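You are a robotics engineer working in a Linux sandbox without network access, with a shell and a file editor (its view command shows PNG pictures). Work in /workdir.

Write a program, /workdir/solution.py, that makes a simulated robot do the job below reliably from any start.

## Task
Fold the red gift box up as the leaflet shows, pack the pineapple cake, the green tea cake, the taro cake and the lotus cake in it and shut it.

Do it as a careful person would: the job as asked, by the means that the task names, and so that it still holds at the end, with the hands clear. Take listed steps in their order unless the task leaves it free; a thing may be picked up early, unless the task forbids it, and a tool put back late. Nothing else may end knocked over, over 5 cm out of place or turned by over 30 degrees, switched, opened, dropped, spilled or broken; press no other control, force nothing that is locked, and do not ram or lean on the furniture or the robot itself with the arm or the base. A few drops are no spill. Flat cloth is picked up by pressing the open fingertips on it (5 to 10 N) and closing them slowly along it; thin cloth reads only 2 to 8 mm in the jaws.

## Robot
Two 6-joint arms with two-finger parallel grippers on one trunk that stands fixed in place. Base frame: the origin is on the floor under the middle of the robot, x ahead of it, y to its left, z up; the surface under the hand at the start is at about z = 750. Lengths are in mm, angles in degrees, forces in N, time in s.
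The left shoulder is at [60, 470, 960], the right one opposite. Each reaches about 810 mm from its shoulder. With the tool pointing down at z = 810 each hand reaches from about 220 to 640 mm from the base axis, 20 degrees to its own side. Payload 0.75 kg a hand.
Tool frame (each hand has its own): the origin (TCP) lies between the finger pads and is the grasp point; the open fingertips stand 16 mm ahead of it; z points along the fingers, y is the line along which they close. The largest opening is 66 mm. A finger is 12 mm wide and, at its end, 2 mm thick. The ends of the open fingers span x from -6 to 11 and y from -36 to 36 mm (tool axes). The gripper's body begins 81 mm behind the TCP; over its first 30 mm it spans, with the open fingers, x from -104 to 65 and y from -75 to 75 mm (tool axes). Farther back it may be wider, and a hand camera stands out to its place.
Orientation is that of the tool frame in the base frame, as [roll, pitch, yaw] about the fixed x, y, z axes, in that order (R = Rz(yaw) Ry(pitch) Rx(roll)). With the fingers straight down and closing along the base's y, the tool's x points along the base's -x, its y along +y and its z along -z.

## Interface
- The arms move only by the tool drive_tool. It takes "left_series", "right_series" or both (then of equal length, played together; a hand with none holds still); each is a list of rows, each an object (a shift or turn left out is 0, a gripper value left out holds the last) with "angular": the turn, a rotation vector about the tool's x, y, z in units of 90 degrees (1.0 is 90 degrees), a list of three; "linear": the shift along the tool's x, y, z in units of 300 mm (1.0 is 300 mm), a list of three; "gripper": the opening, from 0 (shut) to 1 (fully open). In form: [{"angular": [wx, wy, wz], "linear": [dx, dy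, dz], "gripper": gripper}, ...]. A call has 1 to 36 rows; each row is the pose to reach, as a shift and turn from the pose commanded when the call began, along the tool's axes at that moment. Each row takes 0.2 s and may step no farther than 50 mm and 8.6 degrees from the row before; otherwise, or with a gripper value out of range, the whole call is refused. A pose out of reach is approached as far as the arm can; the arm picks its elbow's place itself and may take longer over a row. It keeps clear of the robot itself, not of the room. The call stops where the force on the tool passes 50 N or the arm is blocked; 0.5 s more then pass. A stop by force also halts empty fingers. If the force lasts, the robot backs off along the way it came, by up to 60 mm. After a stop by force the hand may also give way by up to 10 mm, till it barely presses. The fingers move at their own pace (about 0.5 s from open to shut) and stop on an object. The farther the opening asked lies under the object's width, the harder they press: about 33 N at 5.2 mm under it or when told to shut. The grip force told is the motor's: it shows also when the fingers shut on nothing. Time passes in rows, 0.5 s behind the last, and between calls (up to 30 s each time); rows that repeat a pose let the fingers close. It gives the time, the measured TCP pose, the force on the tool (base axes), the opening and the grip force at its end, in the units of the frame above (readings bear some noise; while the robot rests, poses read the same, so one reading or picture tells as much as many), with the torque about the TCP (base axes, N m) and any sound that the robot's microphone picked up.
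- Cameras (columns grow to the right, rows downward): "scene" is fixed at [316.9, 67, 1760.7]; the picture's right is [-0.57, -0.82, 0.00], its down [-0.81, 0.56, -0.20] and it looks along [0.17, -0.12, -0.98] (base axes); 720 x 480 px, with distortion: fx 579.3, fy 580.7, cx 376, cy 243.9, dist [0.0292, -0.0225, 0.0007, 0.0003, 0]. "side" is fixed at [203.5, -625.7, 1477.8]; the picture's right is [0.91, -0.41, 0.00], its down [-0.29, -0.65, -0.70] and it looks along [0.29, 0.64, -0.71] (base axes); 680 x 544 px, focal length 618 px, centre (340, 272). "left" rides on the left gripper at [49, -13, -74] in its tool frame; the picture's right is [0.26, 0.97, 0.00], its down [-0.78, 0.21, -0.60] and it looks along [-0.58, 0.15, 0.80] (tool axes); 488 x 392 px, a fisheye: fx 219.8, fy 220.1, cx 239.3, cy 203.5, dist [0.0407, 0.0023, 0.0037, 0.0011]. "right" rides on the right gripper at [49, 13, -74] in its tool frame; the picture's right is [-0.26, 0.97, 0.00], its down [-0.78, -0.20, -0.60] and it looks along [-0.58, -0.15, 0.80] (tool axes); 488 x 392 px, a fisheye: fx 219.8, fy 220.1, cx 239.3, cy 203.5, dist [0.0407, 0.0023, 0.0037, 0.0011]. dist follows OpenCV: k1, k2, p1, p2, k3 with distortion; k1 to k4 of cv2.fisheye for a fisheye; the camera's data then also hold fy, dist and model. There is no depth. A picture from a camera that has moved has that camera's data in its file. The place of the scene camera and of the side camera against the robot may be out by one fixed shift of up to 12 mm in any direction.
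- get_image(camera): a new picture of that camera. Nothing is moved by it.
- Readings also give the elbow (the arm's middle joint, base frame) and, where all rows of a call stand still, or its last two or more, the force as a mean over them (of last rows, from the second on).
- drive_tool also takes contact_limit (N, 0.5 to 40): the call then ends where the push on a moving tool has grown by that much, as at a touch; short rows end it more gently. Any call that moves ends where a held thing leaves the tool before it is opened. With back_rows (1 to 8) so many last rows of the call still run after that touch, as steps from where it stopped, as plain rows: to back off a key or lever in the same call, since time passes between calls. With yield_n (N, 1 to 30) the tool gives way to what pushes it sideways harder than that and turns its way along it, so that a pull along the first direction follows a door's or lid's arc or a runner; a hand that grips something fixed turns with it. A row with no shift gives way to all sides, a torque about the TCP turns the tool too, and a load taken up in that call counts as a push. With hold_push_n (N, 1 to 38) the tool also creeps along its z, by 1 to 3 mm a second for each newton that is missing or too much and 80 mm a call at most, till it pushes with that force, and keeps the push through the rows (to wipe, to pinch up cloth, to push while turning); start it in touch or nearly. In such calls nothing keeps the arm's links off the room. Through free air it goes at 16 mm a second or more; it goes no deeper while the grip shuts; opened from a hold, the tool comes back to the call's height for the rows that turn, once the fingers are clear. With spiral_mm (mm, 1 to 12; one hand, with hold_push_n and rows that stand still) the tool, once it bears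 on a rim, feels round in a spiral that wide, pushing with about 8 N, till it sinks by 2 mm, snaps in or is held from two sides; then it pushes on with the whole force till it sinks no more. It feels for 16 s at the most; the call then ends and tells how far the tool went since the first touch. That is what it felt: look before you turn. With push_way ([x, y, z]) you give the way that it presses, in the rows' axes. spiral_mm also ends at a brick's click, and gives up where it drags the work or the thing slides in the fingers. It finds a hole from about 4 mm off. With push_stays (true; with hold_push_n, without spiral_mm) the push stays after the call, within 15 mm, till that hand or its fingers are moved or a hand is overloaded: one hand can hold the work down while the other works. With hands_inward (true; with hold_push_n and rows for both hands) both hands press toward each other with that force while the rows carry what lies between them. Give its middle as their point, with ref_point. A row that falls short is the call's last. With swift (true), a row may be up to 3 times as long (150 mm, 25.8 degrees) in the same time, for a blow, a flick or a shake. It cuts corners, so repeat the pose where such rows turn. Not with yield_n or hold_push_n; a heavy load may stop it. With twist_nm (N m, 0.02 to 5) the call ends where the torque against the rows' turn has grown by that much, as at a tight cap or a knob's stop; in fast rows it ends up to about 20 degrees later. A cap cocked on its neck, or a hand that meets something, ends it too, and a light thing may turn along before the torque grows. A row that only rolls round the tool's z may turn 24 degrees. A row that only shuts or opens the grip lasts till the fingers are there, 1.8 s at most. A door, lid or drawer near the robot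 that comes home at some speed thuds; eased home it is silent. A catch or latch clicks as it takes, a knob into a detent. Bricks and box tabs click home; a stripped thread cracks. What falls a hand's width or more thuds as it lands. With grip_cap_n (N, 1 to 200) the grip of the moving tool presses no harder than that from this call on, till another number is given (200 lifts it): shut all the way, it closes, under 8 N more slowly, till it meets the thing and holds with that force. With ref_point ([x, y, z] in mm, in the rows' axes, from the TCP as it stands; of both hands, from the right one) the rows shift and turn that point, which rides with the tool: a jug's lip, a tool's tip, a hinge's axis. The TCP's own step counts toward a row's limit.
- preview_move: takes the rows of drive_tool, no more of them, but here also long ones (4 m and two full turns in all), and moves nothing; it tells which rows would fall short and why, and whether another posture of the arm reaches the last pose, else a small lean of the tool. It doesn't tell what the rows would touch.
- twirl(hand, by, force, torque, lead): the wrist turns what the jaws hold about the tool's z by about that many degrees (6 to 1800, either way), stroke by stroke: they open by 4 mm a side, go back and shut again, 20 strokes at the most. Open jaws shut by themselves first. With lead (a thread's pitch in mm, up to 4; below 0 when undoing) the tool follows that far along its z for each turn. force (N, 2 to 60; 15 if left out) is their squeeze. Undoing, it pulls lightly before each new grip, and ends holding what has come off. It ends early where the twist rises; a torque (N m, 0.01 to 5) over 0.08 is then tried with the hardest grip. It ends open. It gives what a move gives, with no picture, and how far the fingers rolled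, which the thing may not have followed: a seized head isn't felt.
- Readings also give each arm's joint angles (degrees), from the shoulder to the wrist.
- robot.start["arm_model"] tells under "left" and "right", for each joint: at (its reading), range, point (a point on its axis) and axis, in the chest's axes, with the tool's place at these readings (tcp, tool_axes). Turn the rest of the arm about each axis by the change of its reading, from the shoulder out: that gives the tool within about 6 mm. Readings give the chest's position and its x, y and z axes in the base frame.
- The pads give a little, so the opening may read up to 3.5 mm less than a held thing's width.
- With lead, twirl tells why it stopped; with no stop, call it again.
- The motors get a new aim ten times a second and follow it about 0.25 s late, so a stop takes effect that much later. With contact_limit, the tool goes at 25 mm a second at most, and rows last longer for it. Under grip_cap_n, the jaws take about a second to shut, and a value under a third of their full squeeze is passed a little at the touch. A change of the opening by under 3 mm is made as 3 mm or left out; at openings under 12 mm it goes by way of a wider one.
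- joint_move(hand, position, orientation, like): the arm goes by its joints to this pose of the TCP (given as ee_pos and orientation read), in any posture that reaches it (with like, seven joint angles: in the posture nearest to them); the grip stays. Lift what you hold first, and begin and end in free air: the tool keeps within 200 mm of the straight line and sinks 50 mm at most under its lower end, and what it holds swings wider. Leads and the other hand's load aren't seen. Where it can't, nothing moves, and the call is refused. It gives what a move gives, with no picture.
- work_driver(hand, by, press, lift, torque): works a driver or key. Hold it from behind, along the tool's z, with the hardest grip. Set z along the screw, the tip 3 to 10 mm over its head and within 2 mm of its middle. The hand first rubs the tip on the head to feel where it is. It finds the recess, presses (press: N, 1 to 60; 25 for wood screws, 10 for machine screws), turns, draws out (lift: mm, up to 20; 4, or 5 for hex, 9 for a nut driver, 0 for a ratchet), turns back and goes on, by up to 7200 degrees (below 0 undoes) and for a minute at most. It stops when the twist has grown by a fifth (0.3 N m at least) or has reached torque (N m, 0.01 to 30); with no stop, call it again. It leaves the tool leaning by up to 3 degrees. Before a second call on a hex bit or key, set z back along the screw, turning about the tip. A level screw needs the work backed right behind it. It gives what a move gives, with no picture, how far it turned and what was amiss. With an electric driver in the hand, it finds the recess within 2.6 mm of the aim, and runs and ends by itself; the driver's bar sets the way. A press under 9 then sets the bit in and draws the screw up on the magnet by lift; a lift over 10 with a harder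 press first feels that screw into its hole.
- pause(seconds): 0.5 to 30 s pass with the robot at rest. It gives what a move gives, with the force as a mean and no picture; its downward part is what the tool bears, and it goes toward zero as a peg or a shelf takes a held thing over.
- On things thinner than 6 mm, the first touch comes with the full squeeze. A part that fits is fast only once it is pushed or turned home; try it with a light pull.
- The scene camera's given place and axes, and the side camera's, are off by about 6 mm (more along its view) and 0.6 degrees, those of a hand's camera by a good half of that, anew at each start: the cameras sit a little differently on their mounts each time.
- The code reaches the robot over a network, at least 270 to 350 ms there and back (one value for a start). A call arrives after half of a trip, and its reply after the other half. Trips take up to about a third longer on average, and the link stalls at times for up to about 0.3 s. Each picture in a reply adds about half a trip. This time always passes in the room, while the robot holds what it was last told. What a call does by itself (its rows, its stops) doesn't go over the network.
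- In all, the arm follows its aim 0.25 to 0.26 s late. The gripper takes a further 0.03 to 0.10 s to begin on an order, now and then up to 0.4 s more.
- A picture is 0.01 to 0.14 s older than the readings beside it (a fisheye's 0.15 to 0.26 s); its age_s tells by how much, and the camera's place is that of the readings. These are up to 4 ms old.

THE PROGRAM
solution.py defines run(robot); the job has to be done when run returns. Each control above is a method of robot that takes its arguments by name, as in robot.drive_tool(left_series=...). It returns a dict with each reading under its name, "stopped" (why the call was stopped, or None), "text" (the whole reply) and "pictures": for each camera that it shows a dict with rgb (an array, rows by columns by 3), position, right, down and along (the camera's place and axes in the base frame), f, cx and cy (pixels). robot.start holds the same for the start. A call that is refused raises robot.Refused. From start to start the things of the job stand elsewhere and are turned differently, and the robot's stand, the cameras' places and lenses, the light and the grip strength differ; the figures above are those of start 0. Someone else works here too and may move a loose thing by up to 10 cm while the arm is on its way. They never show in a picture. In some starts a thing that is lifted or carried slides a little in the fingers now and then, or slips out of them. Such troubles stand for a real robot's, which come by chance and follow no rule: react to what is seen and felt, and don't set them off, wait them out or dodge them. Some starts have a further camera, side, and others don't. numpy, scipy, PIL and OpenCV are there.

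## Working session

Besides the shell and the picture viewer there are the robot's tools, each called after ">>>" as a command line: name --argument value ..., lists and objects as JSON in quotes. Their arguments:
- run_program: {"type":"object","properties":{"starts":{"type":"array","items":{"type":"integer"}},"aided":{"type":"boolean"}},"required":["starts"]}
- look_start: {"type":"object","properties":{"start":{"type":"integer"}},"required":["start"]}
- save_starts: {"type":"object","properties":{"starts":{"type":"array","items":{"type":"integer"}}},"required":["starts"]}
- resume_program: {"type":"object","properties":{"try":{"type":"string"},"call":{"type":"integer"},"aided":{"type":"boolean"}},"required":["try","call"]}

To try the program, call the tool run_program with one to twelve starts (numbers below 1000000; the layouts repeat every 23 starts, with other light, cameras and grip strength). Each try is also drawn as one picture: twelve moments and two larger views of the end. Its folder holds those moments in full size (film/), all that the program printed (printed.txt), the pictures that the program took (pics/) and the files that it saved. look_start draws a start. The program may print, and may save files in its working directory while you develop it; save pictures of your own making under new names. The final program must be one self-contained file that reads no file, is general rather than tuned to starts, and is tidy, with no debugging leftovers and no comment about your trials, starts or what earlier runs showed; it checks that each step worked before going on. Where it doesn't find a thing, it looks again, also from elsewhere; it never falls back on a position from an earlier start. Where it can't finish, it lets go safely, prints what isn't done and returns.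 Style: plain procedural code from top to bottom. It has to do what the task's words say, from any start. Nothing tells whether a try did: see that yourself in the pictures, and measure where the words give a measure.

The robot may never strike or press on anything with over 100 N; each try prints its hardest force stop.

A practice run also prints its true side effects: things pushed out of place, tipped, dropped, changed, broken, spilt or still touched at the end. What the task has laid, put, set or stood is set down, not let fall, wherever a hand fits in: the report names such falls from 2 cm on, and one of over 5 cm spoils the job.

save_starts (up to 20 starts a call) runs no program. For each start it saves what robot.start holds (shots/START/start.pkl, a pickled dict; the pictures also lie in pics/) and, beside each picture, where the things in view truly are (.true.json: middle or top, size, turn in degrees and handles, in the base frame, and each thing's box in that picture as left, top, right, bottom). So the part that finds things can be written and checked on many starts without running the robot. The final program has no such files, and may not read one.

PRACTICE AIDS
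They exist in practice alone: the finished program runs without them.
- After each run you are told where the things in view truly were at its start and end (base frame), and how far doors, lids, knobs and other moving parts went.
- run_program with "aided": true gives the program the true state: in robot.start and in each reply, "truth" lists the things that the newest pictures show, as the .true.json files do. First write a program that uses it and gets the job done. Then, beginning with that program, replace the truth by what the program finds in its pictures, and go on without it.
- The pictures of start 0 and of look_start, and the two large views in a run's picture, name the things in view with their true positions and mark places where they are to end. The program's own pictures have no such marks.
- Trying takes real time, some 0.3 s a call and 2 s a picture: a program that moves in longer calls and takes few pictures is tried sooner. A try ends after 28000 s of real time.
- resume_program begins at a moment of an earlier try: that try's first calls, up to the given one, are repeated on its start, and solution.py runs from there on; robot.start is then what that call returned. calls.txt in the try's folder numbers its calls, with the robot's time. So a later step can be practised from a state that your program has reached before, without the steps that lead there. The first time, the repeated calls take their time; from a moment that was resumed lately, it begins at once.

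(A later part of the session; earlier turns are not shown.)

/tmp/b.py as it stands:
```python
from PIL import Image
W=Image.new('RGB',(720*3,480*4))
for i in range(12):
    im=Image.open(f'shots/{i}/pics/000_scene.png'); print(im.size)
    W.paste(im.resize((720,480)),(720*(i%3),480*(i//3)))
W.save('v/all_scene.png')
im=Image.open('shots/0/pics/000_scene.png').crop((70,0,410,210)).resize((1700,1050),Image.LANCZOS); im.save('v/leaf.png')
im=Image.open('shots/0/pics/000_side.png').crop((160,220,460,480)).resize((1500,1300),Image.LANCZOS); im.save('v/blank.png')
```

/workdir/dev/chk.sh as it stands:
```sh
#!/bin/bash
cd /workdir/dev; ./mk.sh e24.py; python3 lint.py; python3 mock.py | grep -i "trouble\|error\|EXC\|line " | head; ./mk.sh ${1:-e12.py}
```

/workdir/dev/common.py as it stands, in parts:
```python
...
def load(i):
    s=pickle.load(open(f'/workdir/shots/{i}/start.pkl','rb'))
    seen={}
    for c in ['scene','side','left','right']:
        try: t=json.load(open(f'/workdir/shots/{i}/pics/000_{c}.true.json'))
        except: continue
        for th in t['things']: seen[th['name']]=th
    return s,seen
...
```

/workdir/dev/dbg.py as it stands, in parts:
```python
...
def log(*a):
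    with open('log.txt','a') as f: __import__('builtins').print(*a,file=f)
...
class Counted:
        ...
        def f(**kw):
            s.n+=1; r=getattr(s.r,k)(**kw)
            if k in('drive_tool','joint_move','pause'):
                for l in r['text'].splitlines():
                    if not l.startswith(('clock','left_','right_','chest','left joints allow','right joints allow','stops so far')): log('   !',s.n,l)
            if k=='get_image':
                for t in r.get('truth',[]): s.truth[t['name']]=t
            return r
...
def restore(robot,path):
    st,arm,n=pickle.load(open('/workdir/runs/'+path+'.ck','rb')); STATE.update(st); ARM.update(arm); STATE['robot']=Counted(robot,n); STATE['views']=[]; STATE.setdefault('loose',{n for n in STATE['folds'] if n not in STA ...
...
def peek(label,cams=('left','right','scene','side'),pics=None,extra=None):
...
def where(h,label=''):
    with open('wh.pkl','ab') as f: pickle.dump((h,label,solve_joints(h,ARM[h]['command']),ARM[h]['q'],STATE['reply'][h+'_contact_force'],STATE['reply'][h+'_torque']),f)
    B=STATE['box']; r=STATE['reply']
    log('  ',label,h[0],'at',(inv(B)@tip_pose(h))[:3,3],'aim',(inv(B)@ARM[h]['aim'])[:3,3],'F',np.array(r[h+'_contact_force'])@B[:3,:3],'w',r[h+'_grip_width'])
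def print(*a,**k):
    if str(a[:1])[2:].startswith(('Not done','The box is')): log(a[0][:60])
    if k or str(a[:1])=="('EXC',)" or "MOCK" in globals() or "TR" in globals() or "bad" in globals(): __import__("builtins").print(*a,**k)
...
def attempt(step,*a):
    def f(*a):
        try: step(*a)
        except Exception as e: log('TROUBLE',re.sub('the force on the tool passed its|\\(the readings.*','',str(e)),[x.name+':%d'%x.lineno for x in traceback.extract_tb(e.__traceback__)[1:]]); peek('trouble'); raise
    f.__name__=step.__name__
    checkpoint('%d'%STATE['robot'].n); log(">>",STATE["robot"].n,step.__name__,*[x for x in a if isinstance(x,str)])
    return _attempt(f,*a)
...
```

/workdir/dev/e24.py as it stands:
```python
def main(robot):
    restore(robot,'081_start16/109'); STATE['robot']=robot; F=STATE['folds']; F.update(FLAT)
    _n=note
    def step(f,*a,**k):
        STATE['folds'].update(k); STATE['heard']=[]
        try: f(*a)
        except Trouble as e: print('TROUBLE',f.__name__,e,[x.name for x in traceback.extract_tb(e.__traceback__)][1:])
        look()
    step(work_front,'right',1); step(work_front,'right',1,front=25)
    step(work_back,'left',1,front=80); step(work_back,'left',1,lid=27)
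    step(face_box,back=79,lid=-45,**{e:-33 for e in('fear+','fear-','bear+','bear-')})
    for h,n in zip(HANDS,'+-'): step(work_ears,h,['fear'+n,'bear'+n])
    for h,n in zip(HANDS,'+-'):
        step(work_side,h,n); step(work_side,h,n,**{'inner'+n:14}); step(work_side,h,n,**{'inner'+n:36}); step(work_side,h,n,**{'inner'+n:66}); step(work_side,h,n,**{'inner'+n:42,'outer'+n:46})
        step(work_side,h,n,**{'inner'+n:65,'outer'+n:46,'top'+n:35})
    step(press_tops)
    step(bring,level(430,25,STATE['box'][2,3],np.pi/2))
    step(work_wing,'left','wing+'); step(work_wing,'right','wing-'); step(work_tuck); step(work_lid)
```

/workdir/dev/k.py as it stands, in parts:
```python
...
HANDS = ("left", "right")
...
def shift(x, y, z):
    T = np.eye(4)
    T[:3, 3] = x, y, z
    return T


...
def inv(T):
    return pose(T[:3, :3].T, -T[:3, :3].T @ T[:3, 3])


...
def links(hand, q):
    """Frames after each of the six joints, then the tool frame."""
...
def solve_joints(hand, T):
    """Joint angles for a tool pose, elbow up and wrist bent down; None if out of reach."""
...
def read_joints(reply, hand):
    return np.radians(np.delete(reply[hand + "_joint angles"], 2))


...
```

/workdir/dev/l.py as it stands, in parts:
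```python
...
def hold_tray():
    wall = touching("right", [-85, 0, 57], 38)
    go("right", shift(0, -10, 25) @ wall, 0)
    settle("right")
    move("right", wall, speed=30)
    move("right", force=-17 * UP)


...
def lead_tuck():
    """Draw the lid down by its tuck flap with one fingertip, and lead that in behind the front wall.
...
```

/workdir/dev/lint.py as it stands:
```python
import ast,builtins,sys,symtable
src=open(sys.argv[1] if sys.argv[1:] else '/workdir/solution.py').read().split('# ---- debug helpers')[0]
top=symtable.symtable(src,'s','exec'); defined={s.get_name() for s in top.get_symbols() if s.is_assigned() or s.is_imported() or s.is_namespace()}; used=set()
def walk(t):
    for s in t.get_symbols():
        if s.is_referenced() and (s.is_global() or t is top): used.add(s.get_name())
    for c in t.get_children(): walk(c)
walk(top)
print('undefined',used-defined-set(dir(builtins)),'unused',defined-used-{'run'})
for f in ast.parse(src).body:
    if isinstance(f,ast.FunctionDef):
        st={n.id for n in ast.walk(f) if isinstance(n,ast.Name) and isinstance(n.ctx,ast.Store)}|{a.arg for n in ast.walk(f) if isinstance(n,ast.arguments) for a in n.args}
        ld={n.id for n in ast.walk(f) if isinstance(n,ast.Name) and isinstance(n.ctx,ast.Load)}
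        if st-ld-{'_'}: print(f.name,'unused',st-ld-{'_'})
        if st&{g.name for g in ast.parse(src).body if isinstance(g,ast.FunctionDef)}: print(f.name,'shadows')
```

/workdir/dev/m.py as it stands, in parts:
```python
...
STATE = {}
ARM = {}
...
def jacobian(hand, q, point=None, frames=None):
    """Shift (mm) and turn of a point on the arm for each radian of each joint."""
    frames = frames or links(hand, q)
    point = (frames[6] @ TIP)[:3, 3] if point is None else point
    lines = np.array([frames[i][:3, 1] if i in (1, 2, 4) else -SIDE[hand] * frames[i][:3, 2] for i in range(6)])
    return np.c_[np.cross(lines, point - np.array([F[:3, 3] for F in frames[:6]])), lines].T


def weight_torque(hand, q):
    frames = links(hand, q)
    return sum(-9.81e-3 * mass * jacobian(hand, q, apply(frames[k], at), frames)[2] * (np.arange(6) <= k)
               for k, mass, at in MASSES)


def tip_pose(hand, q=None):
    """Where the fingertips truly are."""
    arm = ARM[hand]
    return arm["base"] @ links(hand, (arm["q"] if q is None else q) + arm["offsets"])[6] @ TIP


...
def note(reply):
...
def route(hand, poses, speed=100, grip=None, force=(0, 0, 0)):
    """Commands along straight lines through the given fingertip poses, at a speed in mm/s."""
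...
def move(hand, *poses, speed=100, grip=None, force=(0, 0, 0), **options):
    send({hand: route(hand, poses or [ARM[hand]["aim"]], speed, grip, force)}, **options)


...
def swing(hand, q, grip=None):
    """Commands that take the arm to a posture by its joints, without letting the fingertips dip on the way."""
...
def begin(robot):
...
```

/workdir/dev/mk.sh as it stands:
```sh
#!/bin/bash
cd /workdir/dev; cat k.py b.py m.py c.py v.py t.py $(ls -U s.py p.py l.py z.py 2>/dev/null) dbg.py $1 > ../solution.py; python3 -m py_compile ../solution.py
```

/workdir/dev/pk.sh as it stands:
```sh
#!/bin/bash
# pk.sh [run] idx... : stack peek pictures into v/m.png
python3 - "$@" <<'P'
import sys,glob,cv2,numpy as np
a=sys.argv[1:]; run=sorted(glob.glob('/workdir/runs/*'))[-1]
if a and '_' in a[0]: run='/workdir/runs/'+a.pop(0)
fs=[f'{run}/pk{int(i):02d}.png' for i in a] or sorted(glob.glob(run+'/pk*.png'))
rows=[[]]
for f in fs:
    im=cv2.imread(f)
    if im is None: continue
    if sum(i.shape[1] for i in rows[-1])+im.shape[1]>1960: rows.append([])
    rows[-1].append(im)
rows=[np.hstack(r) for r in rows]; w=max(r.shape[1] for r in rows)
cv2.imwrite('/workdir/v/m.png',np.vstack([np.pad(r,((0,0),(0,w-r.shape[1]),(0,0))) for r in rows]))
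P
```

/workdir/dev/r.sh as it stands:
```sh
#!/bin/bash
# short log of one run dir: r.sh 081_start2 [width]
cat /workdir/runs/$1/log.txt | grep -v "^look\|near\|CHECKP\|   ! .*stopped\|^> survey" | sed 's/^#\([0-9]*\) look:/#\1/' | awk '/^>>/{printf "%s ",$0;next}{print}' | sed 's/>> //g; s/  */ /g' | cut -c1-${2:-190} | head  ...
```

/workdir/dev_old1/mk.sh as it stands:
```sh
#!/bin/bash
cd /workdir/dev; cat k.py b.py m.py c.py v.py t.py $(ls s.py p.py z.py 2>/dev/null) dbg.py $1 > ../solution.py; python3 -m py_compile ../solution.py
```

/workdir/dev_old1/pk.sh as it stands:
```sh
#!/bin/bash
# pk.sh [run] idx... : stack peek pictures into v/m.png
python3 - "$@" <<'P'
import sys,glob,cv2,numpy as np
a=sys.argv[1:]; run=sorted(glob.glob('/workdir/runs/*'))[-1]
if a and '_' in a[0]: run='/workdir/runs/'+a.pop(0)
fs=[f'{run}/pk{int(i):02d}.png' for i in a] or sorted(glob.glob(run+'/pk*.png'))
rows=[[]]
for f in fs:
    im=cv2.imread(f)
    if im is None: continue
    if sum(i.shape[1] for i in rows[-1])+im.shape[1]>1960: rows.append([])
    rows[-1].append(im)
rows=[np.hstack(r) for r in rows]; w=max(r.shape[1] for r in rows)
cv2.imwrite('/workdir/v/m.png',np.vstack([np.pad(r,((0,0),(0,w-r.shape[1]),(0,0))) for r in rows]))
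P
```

>>> resume_program --try "097_start8" --call 315 --aided true

```text
start 8: the program ran to its end; ended at 1433 s after 394 calls; force stops 1, the hardest at 50 N; side effects: none; picture: runs/103_start8/film.png
truly, at the start (base frame, mm): red gift box middle [376.0, -95.0, 750.0], turned -3.0 degrees; pineapple cake middle [340.0, 262.0, 760.0], turned 91.0 degrees; red gift box inside top [376.0, -91.0, 752.0], turned -3.0 degrees; green tea cake middle [547.0, 113.0, 760.0], turned 47.0 degrees; taro cake middle [385.0, -346.0, 760.0], turned -118.0 degrees; lotus cake middle [495.0, -254.0, 760.0], turned 103.0 degrees; red gift box lid middle [383.0, 64.0, 750.0], turned to -0.0 degrees (shut 90.0, open 0.0); red gift box left lid wing middle [287.0, 69.0, 750.0], turned to 0.0 degrees (shut 90.0, open 0.0); red gift box back wall middle [380.0, -15.0, 750.0], turned to -0.0 degrees (shut 90.0, open 0.0); red gift box tuck flap middle [386.0, 139.0, 750.0], turned to -0.0 degrees (shut 90.0, open 0.0); red gift box left back ear middle [271.0, -12.0, 750.0], turned to 0.0 degrees (shut 90.0, open 0.0); red gift box front wall middle [373.0, -176.0, 750.0], turned to 0.0 degrees (shut 90.0, open 0.0); red gift box right lid wing middle [479.0, 61.0, 750.0], turned to 0.0 degrees (shut 90.0, open 0.0); red gift box right front ear middle [481.0, -179.0, 750.0], turned to -0.0 degrees (shut 90.0, open 0.0); red gift box right back ear middle [488.0, -21.0, 750.0], turned to 0.0 degrees (shut 90.0, open 0.0); red gift box left front ear middle [264.0, -170.0, 750.0], turned to -0.0 degrees (shut 90.0, open 0.0)
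truly, at the end (base frame, mm): red gift box left wall top middle [442.0, -58.0, 803.0], turned to 93.3 degrees (shut 90.0, open 0.0); red gift box right wall top middle [441.0, 113.0, 803.0], turned to 92.6 degrees (shut 90.0, open 0.0); red gift box left outer wall middle [442.0, -61.0, 777.0], turned to 89.5 degrees (shut 90.0, open 0.0); red gift box right outer wall middle [441.0, 116.0, 777.0], turned to 89.5 degrees (shut 90.0, open 0.0); red gift box left lid wing middle [442.0, -50.0, 782.0], turned to 88.8 degrees (shut 90.0, open 0.0); red gift box right lid wing middle [441.0, 105.0, 782.0], turned to 88.8 degrees (shut 90.0, open 0.0); red gift box left inner wall middle [442.0, -54.0, 777.0], turned to 85.9 degrees (shut 90.0, open 0.0); red gift box right inner wall middle [441.0, 109.0, 777.0], turned to 86.7 degrees (shut 90.0, open 0.0); red gift box lid middle [441.0, 27.0, 801.0], turned to 91.1 degrees (shut 90.0, open 0.0); red gift box back wall middle [388.0, 27.0, 777.0], turned to 91.4 degrees (shut 90.0, open 0.0); red gift box front wall middle [496.0, 28.0, 776.0], turned to 89.0 degrees (shut 90.0, open 0.0); leaflet middle [723.0, -156.0, 881.0], turned -107.0 degrees
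truly, parts that move: red gift box lid turns from 90 (shut) to 0 (open) degrees: -0 at the start, -46.5 to 91.1 on the way, 91.1 at the end; red gift box left lid wing turns from 90 (shut) to 0 (open) degrees: 0 at the start, 0 to 96 on the way, 88.8 at the end; red gift box back wall turns from 90 (shut) to 0 (open) degrees: -0 at the start, -0 to 91.7 on the way, 91.4 at the end; red gift box tuck flap turns from 90 (shut) to 0 (open) degrees: -0 at the start, -1.4 to 117.5 on the way, 88.4 at the end; red gift box left back ear turns from 90 (shut) to 0 (open) degrees: 0 at the start, 0 to 90.1 on the way, 89.5 at the end; red gift box front wall turns from 90 (shut) to 0 (open) degrees: 0 at the start, 0 to 89.5 on the way, 89 at the end; red gift box right lid wing turns from 90 (shut) to 0 (open) degrees: 0 at the start, 0 to 96.8 on the way, 88.8 at the end; red gift box right front ear turns from 90 (shut) to 0 (open) degrees: -0 at the start, -0 to 90 on the way, 89.4 at the end
```

```bash
cd /workdir/dev; ./r.sh 103_start8 150; ./chk.sh
```

```text
315 fold_side left + 315 work_side left + w 8.1 ! 341 heard: click, click
#0 bear+=90 bear-=72 fear-=77 inner+=88 outer+=90 top+=91 | box 397 1 750 88 t0
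361 fold_side right - 361 turn_box #1 fear+=89 | box 411 1 750 90 t0
374 work_side right - #2 inner-=34 | box 410 2 750 90 t0
389 work_side right - #3 bear-=82 fear-=80 inner+=91 inner-=28 outer-=38 top+=89 | box 409 3 750 90 t0
405 work_side right - w 8.4 ! 419 heard: click, click
#4 bear-=90 inner-=100 outer-=90 top-=79 | box 406 2 750 90 t0
430 press_tops 434 pack_cakes #5 fear-=90 inner+=86 inner-=86 top+=93 top-=95 | box 406 2 750 90 t0
440 pack lotus #6 | box 406 2 750 90 t0
465 pack taro #7 | box 406 2 750 89 t0
495 pack pineapple TROUBLE stopped in row 5 (left hand): the held thing left the tool; the commanded pose is now the measured one ['pack:1396', 'pick:
#8 trouble: back=89 front=89 lid=-46 | box 406 2 750 89 t0
found (1s, 8 pics) p[337. 332.] err [-3.4 -2. ] -1 
528 pack pineapple #9 | box 406 0 750 89 t0
548 pack green tea #10 | box 406 0 750 89 t0
575 shut_lid 575 bring #11 | box 432 26 750 90 t0
588 work_wing left wing+ #12 wing+=84 | box 431 24 750 89 t0
608 work_wing right wing- #13 wing-=84 | box 430 26 750 90 t0
628 work_tuck #14 tuck=48 | box 430 26 750 90 t0
646 work_lid TROUBLE stopped in row 11 (left hand): limit at 50 N ['work_lid:1512', 'press_lid:1519', 'move:380', 'send:1816', 'send:357']
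#15 trouble: lid=76 tuck=98 wing+=88 wing-=88 | box 414 39 750 101 t0
#16 lid=70 tuck=100 | box 417 43 750 103 t0
676 bring #17 top-=93 | box None
689 work_lid #18 back=91 lid=91 tuck=88 | box None
undefined set() unused set()
```

```bash
cd /workdir/dev; cat > e30.py <<'E'
RUN='097_start8/650'
_s1=send
def main(robot):
    global send
    restore(robot,RUN)
    def send(c,**o):
        st=[f.name for f in traceback.extract_stack()]
        on='press_lid' in st and 'left' in c
        STATE['talk']=3*on; STATE['cams']=('left','right','scene','side')
        _s1(c,**o)
        if len(c)==2 or 'press_lid' in st and not on: where('left'); where('right'); peek('s',STATE['cams'])
    attempt(work_lid)
E
./mk.sh e30.py; ./pk.sh 103_start8 15
```

```text
(no output)
```

>>> resume_program --try "097_start8" --call 650 --aided true

```text
start 8: the program ran to its end; ended at 1386 s after 62 calls; force stops 3, the hardest at 50 N; side effects: none; picture: runs/104_start8/film.png
truly, at the start (base frame, mm): red gift box middle [376.0, -95.0, 750.0], turned -3.0 degrees; pineapple cake middle [340.0, 262.0, 760.0], turned 91.0 degrees; red gift box inside top [376.0, -91.0, 752.0], turned -3.0 degrees; green tea cake middle [547.0, 113.0, 760.0], turned 47.0 degrees; taro cake middle [385.0, -346.0, 760.0], turned -118.0 degrees; lotus cake middle [495.0, -254.0, 760.0], turned 103.0 degrees; red gift box lid middle [383.0, 64.0, 750.0], turned to -0.0 degrees (shut 90.0, open 0.0); red gift box left lid wing middle [287.0, 69.0, 750.0], turned to 0.0 degrees (shut 90.0, open 0.0); red gift box back wall middle [380.0, -15.0, 750.0], turned to -0.0 degrees (shut 90.0, open 0.0); red gift box tuck flap middle [386.0, 139.0, 750.0], turned to -0.0 degrees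 (shut 90.0, open 0.0); red gift box left back ear middle [271.0, -12.0, 750.0], turned to 0.0 degrees (shut 90.0, open 0.0); red gift box front wall middle [373.0, -176.0, 750.0], turned to 0.0 degrees (shut 90.0, open 0.0); red gift box right lid wing middle [479.0, 61.0, 750.0], turned to 0.0 degrees (shut 90.0, open 0.0); red gift box right front ear middle [481.0, -179.0, 750.0], turned to -0.0 degrees (shut 90.0, open 0.0); red gift box right back ear middle [488.0, -21.0, 750.0], turned to 0.0 degrees (shut 90.0, open 0.0); red gift box left front ear middle [264.0, -170.0, 750.0], turned to -0.0 degrees (shut 90.0, open 0.0)
truly, at the end (base frame, mm): red gift box middle [415.0, 46.0, 750.0], turned 105.0 degrees; pineapple cake middle [425.0, 80.0, 763.0], turned 106.0 degrees; red gift box lid middle [412.0, 45.0, 813.0], turned to 80.1 degrees (shut 90.0, open 0.0); red gift box tuck flap middle [463.0, 59.0, 799.0], turned to 96.2 degrees (shut 90.0, open 0.0); red gift box front wall middle [468.0, 60.0, 776.0], turned to 88.5 degrees (shut 90.0, open 0.0); red gift box left lid wing middle [437.0, -28.0, 794.0], turned to 88.4 degrees (shut 90.0, open 0.0); red gift box left wall top middle [438.0, -36.0, 803.0], turned to 91.6 degrees (shut 90.0, open 0.0); red gift box left front ear middle [468.0, -28.0, 776.0], turned to 89.4 degrees (shut 90.0, open 0.0); red gift box left inner wall middle [437.0, -32.0, 777.0], turned to 87.6 degrees (shut 90.0, open 0.0); red gift box left outer wall middle [438.0, -39.0, 777.0], turned to 89.5 degrees (shut 90.0, open 0.0); red gift box back wall middle [363.0, 32.0, 777.0], turned to 89.2 degrees (shut 90.0, open 0.0); red gift box right lid wing middle [396.0, 121.0, 794.0], turned to 88.4 degrees (shut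 90.0, open 0.0); red gift box right wall top middle [393.0, 128.0, 804.0], turned to 80.5 degrees (shut 90.0, open 0.0); red gift box right inner wall middle [394.0, 125.0, 778.0], turned to 98.6 degrees (shut 90.0, open 0.0); red gift box right front ear middle [423.0, 136.0, 776.0], turned to 89.5 degrees (shut 90.0, open 0.0); red gift box right outer wall middle [392.0, 131.0, 777.0], turned to 89.5 degrees (shut 90.0, open 0.0)
truly, parts that move: red gift box lid turns from 90 (shut) to 0 (open) degrees: -0 at the start, -46.5 to 80.2 on the way, 80.1 at the end; red gift box left lid wing turns from 90 (shut) to 0 (open) degrees: 0 at the start, 0 to 94.4 on the way, 88.4 at the end; red gift box back wall turns from 90 (shut) to 0 (open) degrees: -0 at the start, -0 to 91.4 on the way, 89.2 at the end; red gift box tuck flap turns from 90 (shut) to 0 (open) degrees: -0 at the start, -1.4 to 116.2 on the way, 96.2 at the end; red gift box left back ear turns from 90 (shut) to 0 (open) degrees: 0 at the start, 0 to 90.1 on the way, 89.5 at the end; red gift box front wall turns from 90 (shut) to 0 (open) degrees: 0 at the start, 0 to 89.5 on the way, 88.5 at the end; red gift box right lid wing turns from 90 (shut) to 0 (open) degrees: 0 at the start, 0 to 97.2 on the way, 88.4 at the end; red gift box right front ear turns from 90 (shut) to 0 (open) degrees: -0 at the start, -0 to 107.2 on the way, 89.5 at the end
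```

```bash
cd /workdir/runs; cat 104*/log.txt | cut -c1-150
```

```text
>> 650 work_lid
    l at [-45.4 -16.   60.5] aim [-44.7 -17.3  58.8] F [-6.9 -7.   2.4] w 66.1
    r at [-83.5  -1.6  55.7] aim [-85.   0.  57.] F [-1.3  0.9 16.6] w 0.0
#0 s: back=90 bear-=90 fear+=90 fear-=90 front=90 inner+=99 inner-=88 lid=76 outer+=90 outer-=90 top+=80 top-=93 tuck=107 wing+=88 wing-=88 | box 431 
    l at [-45.4 -16.3  60.5] aim [-44.7 -17.3  58.8] F [-6.1 -7.3  2.8] w 66.1
    r at [-83.4  -1.5  56.2] aim [-85.   0.  57.] F [-5.3  5.3  6. ] w 0.0
#1 s:  | box 431 26 750 91 t0
    l at [-45.4 -16.3  60.5] aim [-44.7 -17.3  58.8] F [-6.8 -7.5  2.3] w 66.1
    r at [-62.7 -11.6  73.9] aim [-64. -10.  69.] F [-3.6  3.3  8.3] w 0.0
#2 s:  | box 431 26 750 91 t0
    l at [-34.3 -13.5  65.4] aim [  0.3 -35.1 134.7] F [-10.3 -11.2  -9.1] w 66.1
#3 t: tuck=99 | box 421 31 753 96 t2
    l at [-25.3 -11.2  64.2] aim [  0.3 -35.1 134.7] F [-22.8 -23.1 -10. ] w 66.1
#4 t: lid=77 | box 416 34 750 100 t0
    l at [-17.8 -10.8  65.1] aim [  0.3 -35.1 134.7] F [-32.  -33.1 -12.5] w 66.1
#5 t: tuck=97 | box 414 38 750 103 t0
    l at [-10.1 -11.9  68.4] aim [  0.3 -35.1 134.7] F [-6.8 -8.7 -3.1] w 66.1
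#6 t:  | box 415 44 751 105 t1
    l at [ -7.7 -12.8  69. ] aim [  0.3 -35.1 134.7] F [-3.6 -4.4 -4.2] w 66.1
#7 t:  | box 416 46 751 105 t1
    l at [ -7.6 -12.9  69. ] aim [  0.3 -35.1 134.7] F [-3.7 -4.6 -4.5] w 66.1
    r at [-56.3  -4.6  67.9] aim [-64. -10.  63.] F [0.  1.  2.7] w 0.0
#8 s:  | box 416 46 751 105 t1
    l at [ -6.4 -14.2  69.8] aim [  0.3 -35.1 134.7] F [-3.2 -3.2 -2.8] w 66.1
    r at [-58.9  -4.2  56.2] aim [-64. -10.  56.] F [ 0.4 -1.5  8.7] w 0.0
#9 s: lid=80 | box 415 46 750 105 t0
    l at [ -6.5 -14.2  69.9] aim [  0.3 -35.1 134.7] F [-3.5 -3.  -3.7] w 66.1
    r at [-57.   -7.6 145.4] aim [-64. -10. 136.] F [ 0.6 -1.2 -3.6] w 0.0
#10 s:  | box 415 46 750 105 t0
CHECKPOINT end call 712
```

```bash
cd /workdir/dev; ./pk.sh 104_start8 2 5 10; cat > an18.py <<'E'
import pickle,sys,glob
exec(''.join(open(f+'.py').read() for f in 'kbmcvtsplz'))
np.set_printoptions(suppress=True,precision=1,linewidth=200)
f=open('/workdir/runs/104_start8/wh.pkl','rb')
try:
    while 1:
        h,l,qc,q,F,M=pickle.load(f)
        if h=='left': print(np.degrees(qc),np.degrees(q),F,M)
except EOFError: pass
E
python3 an18.py
```

```text
[ 40.1  54.2  51.2  37.7  64.2 118.9] [ 40.   56.3  50.3  38.2  65.  118.5] [7.1, -6.8, 2.4] [-0.03, 0.29, -0.18]
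[ 40.1  54.2  51.2  37.7  64.2 118.9] [ 40.   56.2  50.3  38.2  65.  118.5] [7.3, -6.0, 2.8] [-0.07, 0.31, -0.17]
[ 40.1  54.2  51.2  37.7  64.2 118.9] [ 40.   56.2  50.3  38.1  65.  118.5] [7.6, -6.7, 2.3] [0.03, 0.07, -0.06]
[ 38.7  51.1  52.4  38.   66.2 118.5] [ 39.4  54.6  52.4  37.8  66.4 118.6] [11.3, -10.2, -9.1] [-0.13, 0.04, 0.01]
[ 37.5  48.6  53.4  37.7  68.  118.4] [ 38.8  54.1  53.4  37.9  67.8 117.7] [23.3, -22.6, -10.0] [-0.06, 0.04, -0.13]
[ 36.3  46.4  54.   37.5  70.  118.3] [ 38.1  54.   53.5  38.   69.6 117.4] [33.4, -31.7, -12.5] [-0.19, -0.26, -0.07]
[ 35.2  44.7  54.   37.2  72.  118.5] [ 37.3  53.6  53.8  38.   71.1 117.4] [8.8, -6.7, -3.1] [-0.07, -0.03, 0.08]
[ 35.1  44.5  54.   37.2  72.3 118.6] [ 37.1  53.5  53.7  37.9  71.5 117.5] [4.4, -3.6, -4.2] [-0.08, -0.04, 0.06]
[ 35.1  44.5  54.   37.2  72.3 118.6] [ 37.1  53.5  53.7  37.9  71.5 117.5] [4.6, -3.7, -4.5] [-0.09, 0.02, 0.08]
[ 35.1  44.5  54.   37.2  72.3 118.6] [ 36.9  53.4  53.7  37.8  71.5 117.6] [3.2, -3.2, -2.8] [-0.02, -0.1, 0.07]
[ 35.1  44.5  54.   37.2  72.3 118.6] [ 36.9  53.4  53.7  37.8  71.6 117.6] [3.0, -3.5, -3.7] [-0.02, -0.06, 0.08]
```

View /workdir/v/m.png

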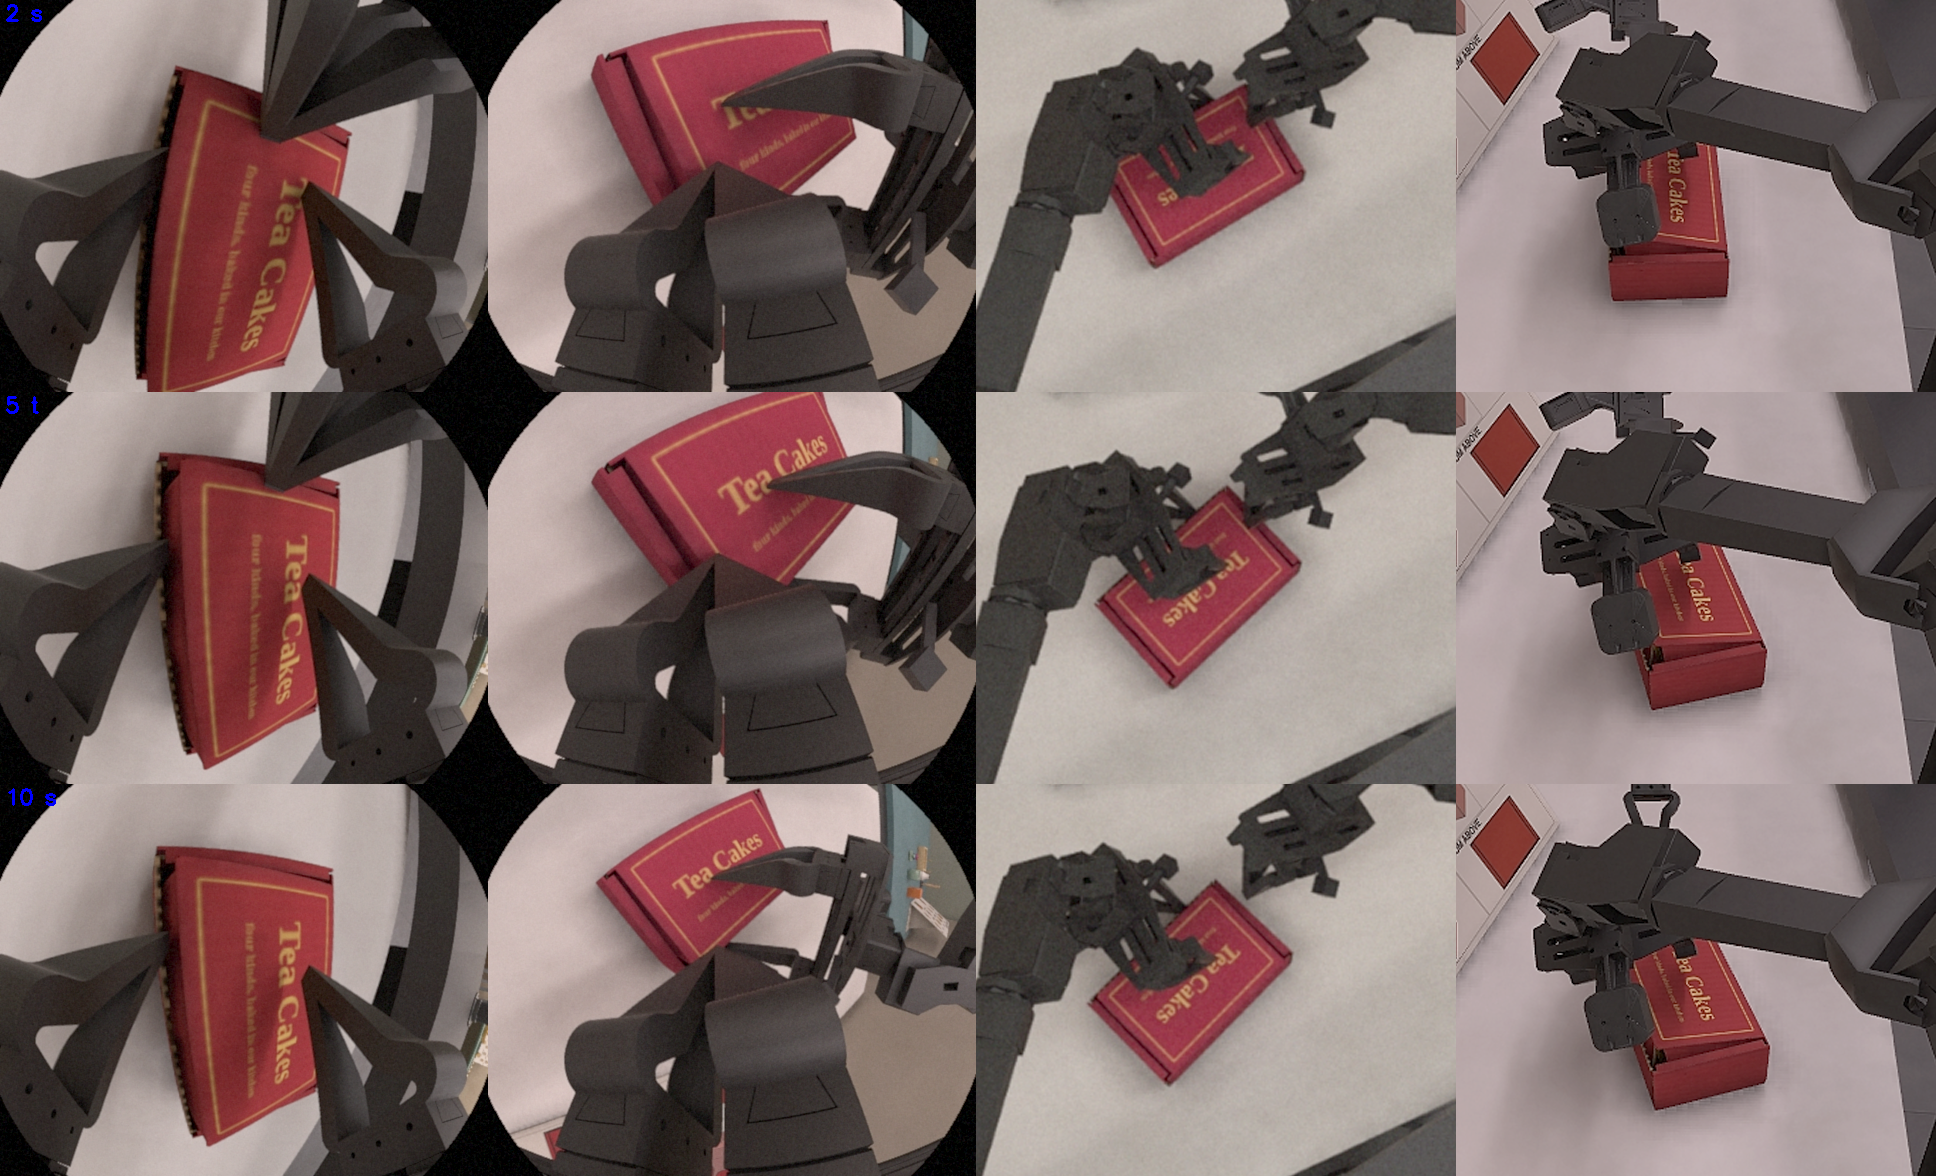

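```bash
cd /workdir/dev; cat > e32.py <<'E'
def main(robot):
    begin(Counted(robot))
    for q1,q2 in ((30,75),(38,62),(42,54),(46,46),(50,38),(56,26)):
        q=np.radians([-5,q1,q2,0,70,0])
        send({h:swing(h,q) for h in HANDS})
        try: send({h:(lambda r:r+r[-1:]*2)(route(h,[tip_pose(h,q-np.radians([0,8,0,0,0,0]))],40)) for h in HANDS})
        except Trouble as e: log(e)
        r=STATE['reply']
        log(q1,q2,weight_torque('left',q)[1].round(1),*[(np.degrees(ARM[h]['q']-q)[1].round(1).item(),(jacobian(h,ARM[h]['q'])[:3,1]@r[h+'_contact_force']/1000).round(1).item()) for h in HANDS])
    log([l for l in r['text'].splitlines() if 'allow' in l])
E
./mk.sh e32.py
```

```text
(no output)
```

>>> run_program --starts '[8]' --aided true

```text
start 8: the program ran to its end; ended at 38 s after 14 calls; force stops 0; side effects: none; picture: runs/105_start8/film.png
truly, at the start (base frame, mm): red gift box middle [376.0, -95.0, 750.0], turned -3.0 degrees; pineapple cake middle [340.0, 262.0, 760.0], turned 91.0 degrees; red gift box inside top [376.0, -91.0, 752.0], turned -3.0 degrees; green tea cake middle [547.0, 113.0, 760.0], turned 47.0 degrees; taro cake middle [385.0, -346.0, 760.0], turned -118.0 degrees; lotus cake middle [495.0, -254.0, 760.0], turned 103.0 degrees; red gift box lid middle [383.0, 64.0, 750.0], turned to -0.0 degrees (shut 90.0, open 0.0); red gift box left lid wing middle [287.0, 69.0, 750.0], turned to 0.0 degrees (shut 90.0, open 0.0); red gift box back wall middle [380.0, -15.0, 750.0], turned to -0.0 degrees (shut 90.0, open 0.0); red gift box tuck flap middle [386.0, 139.0, 750.0], turned to -0.0 degrees (shut 90.0, open 0.0); red gift box left back ear middle [271.0, -12.0, 750.0], turned to 0.0 degrees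 (shut 90.0, open 0.0); red gift box front wall middle [373.0, -176.0, 750.0], turned to 0.0 degrees (shut 90.0, open 0.0); red gift box right lid wing middle [479.0, 61.0, 750.0], turned to 0.0 degrees (shut 90.0, open 0.0); red gift box right front ear middle [481.0, -179.0, 750.0], turned to -0.0 degrees (shut 90.0, open 0.0); red gift box right back ear middle [488.0, -21.0, 750.0], turned to 0.0 degrees (shut 90.0, open 0.0); red gift box left front ear middle [264.0, -170.0, 750.0], turned to -0.0 degrees (shut 90.0, open 0.0)
truly, at the end (base frame, mm): red gift box middle [376.0, -95.0, 750.0], turned -3.0 degrees; pineapple cake middle [340.0, 262.0, 760.0], turned 91.0 degrees; red gift box inside top [376.0, -91.0, 752.0], turned -3.0 degrees; green tea cake middle [547.0, 113.0, 760.0], turned 47.0 degrees; taro cake middle [385.0, -346.0, 760.0], turned -118.0 degrees; lotus cake middle [495.0, -254.0, 760.0], turned 103.0 degrees; leaflet middle [723.0, -156.0, 881.0], turned -107.0 degrees
truly, parts that move: red gift box lid turns from 90 (shut) to 0 (open) degrees: -0 at the start, -0 to -0 on the way, -0 at the end; red gift box left lid wing turns from 90 (shut) to 0 (open) degrees: 0 at the start, 0 to 0 on the way, 0 at the end; red gift box back wall turns from 90 (shut) to 0 (open) degrees: -0 at the start, -0 to -0 on the way, -0 at the end; red gift box tuck flap turns from 90 (shut) to 0 (open) degrees: -0 at the start, -0 to -0 on the way, -0 at the end; red gift box left back ear turns from 90 (shut) to 0 (open) degrees: 0 at the start, 0 to 0 on the way, 0 at the end; red gift box front wall turns from 90 (shut) to 0 (open) degrees: 0 at the start, 0 to 0 on the way, 0 at the end; red gift box right lid wing turns from 90 (shut) to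 0 (open) degrees: 0 at the start, 0 to 0 on the way, 0 at the end; red gift box right front ear turns from 90 (shut) to 0 (open) degrees: -0 at the start, -0 to -0 on the way, -0 at the end
```

```bash
cd /workdir/runs; cat 105*/log.txt | cut -c1-550
```

```text
30 75 8.7 (-7.9, 1.1) (-7.8, 2.1)
38 62 9.5 (-8.0, 0.9) (-7.9, 2.2)
42 54 9.9 (-7.9, 1.4) (-7.7, 2.1)
46 46 10.3 (-7.9, -0.6) (-7.7, 1.1)
50 38 10.6 (-7.9, 1.8) (-7.8, 2.1)
56 26 11.0 (-7.7, 2.3) (-7.8, -1.2)
["left joints allow a turn about the tool's z of: [170.0, -170.0]", "right joints allow a turn about the tool's z of: [170.0, -170.0]"]
CHECKPOINT end call 14
```

```bash
cd /workdir/dev; cat > e32.py <<'E'
def main(robot):
    restore(robot,'097_start8/650')
    for q1,q2,wait in ((42,54,0),(50,38,0),(42,54,6),(42,54,30),(42,54,0),(42,54,30),(42,54,30),(42,54,0),(38,62,0),(30,75,0),(0,95,30),(42,54,0),(0,95,30),(42,54,0)):
        q=np.radians([-5,q1,q2,0,70,0])
        try:
            send({h:swing(h,q) for h in HANDS})
            if wait: note(STATE['robot'].pause(seconds=wait))
            send({h:(lambda r:r+r[-1:]*2)(route(h,[tip_pose(h,q-np.radians([0,8,0,0,0,0]))],40)) for h in HANDS})
        except Trouble as e: pass
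        r=STATE['reply']
        log(r['clock'],q1,q2,wait,weight_torque('left',q)[1].round(1),*[(np.degrees(ARM[h]['q']-q)[1].round(1).item(),(jacobian(h,ARM[h]['q'])[:3,1]@r[h+'_contact_force']/1000).round(1).item()) for h in HANDS])
E
./mk.sh e32.py
```

```text
(no output)
```

>>> resume_program --try "097_start8" --call 650 --aided true

```text
start 8: the program ran to its end; ended at 1570 s after 35 calls; force stops 0; side effects: none; picture: runs/106_start8/film.png
truly, at the start (base frame, mm): red gift box middle [376.0, -95.0, 750.0], turned -3.0 degrees; pineapple cake middle [340.0, 262.0, 760.0], turned 91.0 degrees; red gift box inside top [376.0, -91.0, 752.0], turned -3.0 degrees; green tea cake middle [547.0, 113.0, 760.0], turned 47.0 degrees; taro cake middle [385.0, -346.0, 760.0], turned -118.0 degrees; lotus cake middle [495.0, -254.0, 760.0], turned 103.0 degrees; red gift box lid middle [383.0, 64.0, 750.0], turned to -0.0 degrees (shut 90.0, open 0.0); red gift box left lid wing middle [287.0, 69.0, 750.0], turned to 0.0 degrees (shut 90.0, open 0.0); red gift box back wall middle [380.0, -15.0, 750.0], turned to -0.0 degrees (shut 90.0, open 0.0); red gift box tuck flap middle [386.0, 139.0, 750.0], turned to -0.0 degrees (shut 90.0, open 0.0); red gift box left back ear middle [271.0, -12.0, 750.0], turned to 0.0 degrees (shut 90.0, open 0.0); red gift box front wall middle [373.0, -176.0, 750.0], turned to 0.0 degrees (shut 90.0, open 0.0); red gift box right lid wing middle [479.0, 61.0, 750.0], turned to 0.0 degrees (shut 90.0, open 0.0); red gift box right front ear middle [481.0, -179.0, 750.0], turned to -0.0 degrees (shut 90.0, open 0.0); red gift box right back ear middle [488.0, -21.0, 750.0], turned to 0.0 degrees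 (shut 90.0, open 0.0); red gift box left front ear middle [264.0, -170.0, 750.0], turned to -0.0 degrees (shut 90.0, open 0.0)
truly, at the end (base frame, mm): red gift box middle [431.0, 25.0, 750.0], turned 91.0 degrees; pineapple cake middle [450.0, 56.0, 763.0], turned 91.0 degrees; red gift box inside top [427.0, 25.0, 752.0], turned 91.0 degrees; green tea cake middle [409.0, 56.0, 763.0], turned 90.0 degrees; taro cake middle [410.0, -8.0, 763.0], turned -89.0 degrees; lotus cake middle [450.0, -7.0, 763.0], turned 90.0 degrees; leaflet middle [723.0, -156.0, 881.0], turned -107.0 degrees
truly, parts that move: red gift box lid turns from 90 (shut) to 0 (open) degrees: -0 at the start, -0 to -0 on the way, -0 at the end; red gift box left lid wing turns from 90 (shut) to 0 (open) degrees: 0 at the start, 0 to 82.7 on the way, 82.7 at the end; red gift box back wall turns from 90 (shut) to 0 (open) degrees: -0 at the start, -0 to -0 on the way, -0 at the end; red gift box tuck flap turns from 90 (shut) to 0 (open) degrees: -0 at the start, -0 to 48.2 on the way, 48.2 at the end; red gift box left back ear turns from 90 (shut) to 0 (open) degrees: 0 at the start, 0 to 89.5 on the way, 89.5 at the end; red gift box front wall turns from 90 (shut) to 0 (open) degrees: 0 at the start, 0 to 0 on the way, 0 at the end; red gift box right lid wing turns from 90 (shut) to 0 (open) degrees: 0 at the start, 0 to 83.8 on the way, 83.8 at the end; red gift box right front ear turns from 90 (shut) to 0 (open) degrees: -0 at the start, -0 to -0 on the way, -0 at the end
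```

```bash
cd /workdir/runs; cat 106*/log.txt | cut -c1-250
```

```text
1332.5 42 54 0 9.9 (-8.0, 0.0) (-8.0, 1.9)
1338.4 50 38 0 10.6 (-7.5, 1.8) (-8.0, 1.0)
1351.0 42 54 6 9.9 (-7.8, 1.8) (-7.9, 2.1)
1387.6 42 54 30 9.9 (-8.0, 0.3) (-8.0, 1.4)
1393.5 42 54 0 9.9 (-7.7, 1.5) (-8.0, 0.1)
1430.1 42 54 30 9.9 (-7.9, 1.6) (-8.0, 1.8)
1466.8 42 54 30 9.9 (-7.7, 1.8) (-8.0, 1.5)
1472.6 42 54 0 9.9 (-7.9, 0.9) (-7.9, 1.2)
1478.2 38 62 0 9.5 (-7.8, 1.0) (-8.0, 0.2)
1483.5 30 75 0 8.7 (-7.9, 1.1) (-7.9, 2.0)
1519.5 0 95 30 5.7 (-7.8, 1.1) (-7.8, 1.1)
1526.4 42 54 0 9.9 (-7.8, 2.1) (-8.1, -0.0)
1562.8 0 95 30 5.7 (-7.8, 1.4) (-7.9, 1.2)
1569.7 42 54 0 9.9 (-7.8, 1.1) (-8.0, 1.3)
CHECKPOINT end call 685
```

```bash
cd /workdir/dev; cat > e32.py <<'E'
def st(l):
    r=STATE['reply']
    for h in HANDS:
        q=ARM[h]['q']; J=jacobian(h,q,links(h,q)[6][:3,3]); B=STATE['box']
        log(l,h[0],(inv(B)@tip_pose(h))[:3,3],'lag',np.degrees(solve_joints(h,ARM[h]['command'])-read_joints(r,h)),'F',r[h+'_contact_force'],r[h+'_torque'],r[h+'_grip_width'],r[h+'_finger_force'])
def main(robot):
    restore(robot,'097_start8/650')
    hold_tray(); lead_tuck(); st('lead')
    move('right'); move('right',shift(0,-60,70)@ARM['right']['aim']); st('away')
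    for k in range(4):
        move("left", ARM["left"]["aim"] @ shift(0, 0, -15), speed=40); st(k)
        peek('b',('left','right'))
    log(STATE['robot'].get_image(camera='left')['text'][-300:])
E
./mk.sh e32.py
```

```text
(no output)
```

>>> resume_program --try "097_start8" --call 650 --aided true

```text
start 8: the program ran to its end; ended at 1363 s after 23 calls; force stops 0; side effects: none; picture: runs/107_start8/film.png
truly, at the start (base frame, mm): red gift box middle [376.0, -95.0, 750.0], turned -3.0 degrees; pineapple cake middle [340.0, 262.0, 760.0], turned 91.0 degrees; red gift box inside top [376.0, -91.0, 752.0], turned -3.0 degrees; green tea cake middle [547.0, 113.0, 760.0], turned 47.0 degrees; taro cake middle [385.0, -346.0, 760.0], turned -118.0 degrees; lotus cake middle [495.0, -254.0, 760.0], turned 103.0 degrees; red gift box lid middle [383.0, 64.0, 750.0], turned to -0.0 degrees (shut 90.0, open 0.0); red gift box left lid wing middle [287.0, 69.0, 750.0], turned to 0.0 degrees (shut 90.0, open 0.0); red gift box back wall middle [380.0, -15.0, 750.0], turned to -0.0 degrees (shut 90.0, open 0.0); red gift box tuck flap middle [386.0, 139.0, 750.0], turned to -0.0 degrees (shut 90.0, open 0.0); red gift box left back ear middle [271.0, -12.0, 750.0], turned to 0.0 degrees (shut 90.0, open 0.0); red gift box front wall middle [373.0, -176.0, 750.0], turned to 0.0 degrees (shut 90.0, open 0.0); red gift box right lid wing middle [479.0, 61.0, 750.0], turned to 0.0 degrees (shut 90.0, open 0.0); red gift box right front ear middle [481.0, -179.0, 750.0], turned to -0.0 degrees (shut 90.0, open 0.0); red gift box right back ear middle [488.0, -21.0, 750.0], turned to 0.0 degrees (shut 90.0, open 0.0); red gift box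 left front ear middle [264.0, -170.0, 750.0], turned to -0.0 degrees (shut 90.0, open 0.0)
truly, at the end (base frame, mm): red gift box middle [429.0, 29.0, 750.0], turned 91.0 degrees; pineapple cake middle [448.0, 59.0, 763.0], turned 91.0 degrees; red gift box inside top [425.0, 28.0, 752.0], turned 91.0 degrees; green tea cake middle [407.0, 59.0, 763.0], turned 91.0 degrees; taro cake middle [409.0, -5.0, 763.0], turned -88.0 degrees; lotus cake middle [449.0, -3.0, 763.0], turned 91.0 degrees; red gift box tuck flap middle [477.0, 30.0, 814.0], turned to 101.1 degrees (shut 90.0, open 0.0); red gift box lid middle [425.0, 28.0, 820.0], turned to 70.9 degrees (shut 90.0, open 0.0); red gift box front wall middle [484.0, 30.0, 776.0], turned to 89.4 degrees (shut 90.0, open 0.0); red gift box left lid wing middle [434.0, -49.0, 802.0], turned to 88.2 degrees (shut 90.0, open 0.0); red gift box left wall top middle [431.0, -57.0, 803.0], turned to 91.1 degrees (shut 90.0, open 0.0); red gift box right lid wing middle [431.0, 106.0, 802.0], turned to 88.2 degrees (shut 90.0, open 0.0); red gift box right wall top middle [427.0, 114.0, 804.0], turned to 80.5 degrees (shut 90.0, open 0.0); red gift box left front ear middle [462.0, -56.0, 776.0], turned to 89.5 degrees (shut 90.0, open 0.0); red gift box left inner wall middle [431.0, -53.0, 777.0], turned to 88.2 degrees (shut 90.0, open 0.0); red gift box left outer wall middle [431.0, -60.0, 777.0], turned to 89.5 degrees (shut 90.0, open 0.0)
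truly, parts that move: red gift box lid turns from 90 (shut) to 0 (open) degrees: -0 at the start, -28.5 to 75.1 on the way, 70.9 at the end; red gift box left lid wing turns from 90 (shut) to 0 (open) degrees: 0 at the start, 0 to 88.8 on the way, 88.2 at the end; red gift box back wall turns from 90 (shut) to 0 (open) degrees: -0 at the start, -0 to 90.2 on the way, 90.2 at the end; red gift box tuck flap turns from 90 (shut) to 0 (open) degrees: -0 at the start, -0 to 116.6 on the way, 101.1 at the end; red gift box left back ear turns from 90 (shut) to 0 (open) degrees: 0 at the start, 0 to 90.1 on the way, 89.5 at the end; red gift box front wall turns from 90 (shut) to 0 (open) degrees: 0 at the start, 0 to 89.5 on the way, 89.4 at the end; red gift box right lid wing turns from 90 (shut) to 0 (open) degrees: 0 at the start, 0 to 88.2 on the way, 88.2 at the end; red gift box right front ear turns from 90 (shut) to 0 (open) degrees: -0 at the start, -0 to -0 on the way, -0 at the end
```

```bash
cd /workdir/runs; cat 107*/log.txt | grep -v "^[0-9] r" | cut -c1-200; cd ../dev; ./pk.sh 107_start8 0 3
```

```text
lead l [-45.9 -15.1  60.7] lag [-0.1 -1.8  0.5 -0.4 -0.4  0.3] F [8.3, -7.0, 2.5] [-0.01, 0.28, -0.25] 66.1 0.1
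lead r [-83.5  -2.2  55.8] lag [ 0.1  0.7  0.6 -1.   0.   0. ] F [1.3, -0.8, 16.1] [0.19, 0.31, 0.16] 0.0 15.6
away l [-45.7 -15.1  60.9] lag [-0.1 -1.8  0.4 -0.4 -0.4  0.3] F [8.3, -6.5, 2.5] [-0.04, 0.27, -0.17] 66.1 0.1
away r [-145.3   -1.3  127. ] lag [-0.1 -2.1  0.2  0.  -0.1  0.2] F [5.1, 4.0, -2.7] [0.04, -0.13, -0.12] 0.0 16.5
0 l [-36.  -21.   69.8] lag [-0.1 -2.7  0.4  0.1  0.   0. ] F [8.0, -6.4, -2.6] [-0.05, -0.06, 0.05] 66.1 0.0
#0 b: back=90 bear-=90 fear-=90 front=89 inner-=88 lid=71 outer-=90 top-=91 tuck=101 wing-=88 | box 429 29 750 91 t0
1 l [-29.2 -22.9  83.1] lag [-0.1 -2.6  0.1 -0.   0.1 -0.1] F [8.0, -5.9, -2.5] [-0.1, -0.05, 0.08] 66.1 0.0
#1 b:  | box 429 29 750 91 t0
2 l [-21.2 -26.3  95.9] lag [-0.1 -2.6  0.1  0.1 -0.  -0.2] F [8.9, -6.6, -1.8] [0.02, 0.01, 0.05] 66.1 0.1
#2 b: top+=80 wing+=88 | box 429 29 750 91 t0
3 l [-14.3 -28.8 108.5] lag [-0.2 -2.6  0.2  0.1  0.1 -0.3] F [8.5, -5.5, -2.8] [-0.05, -0.09, 0.11] 66.1 0.0
#3 b:  | box 429 29 750 91 t0
taken
CHECKPOINT end call 673
```

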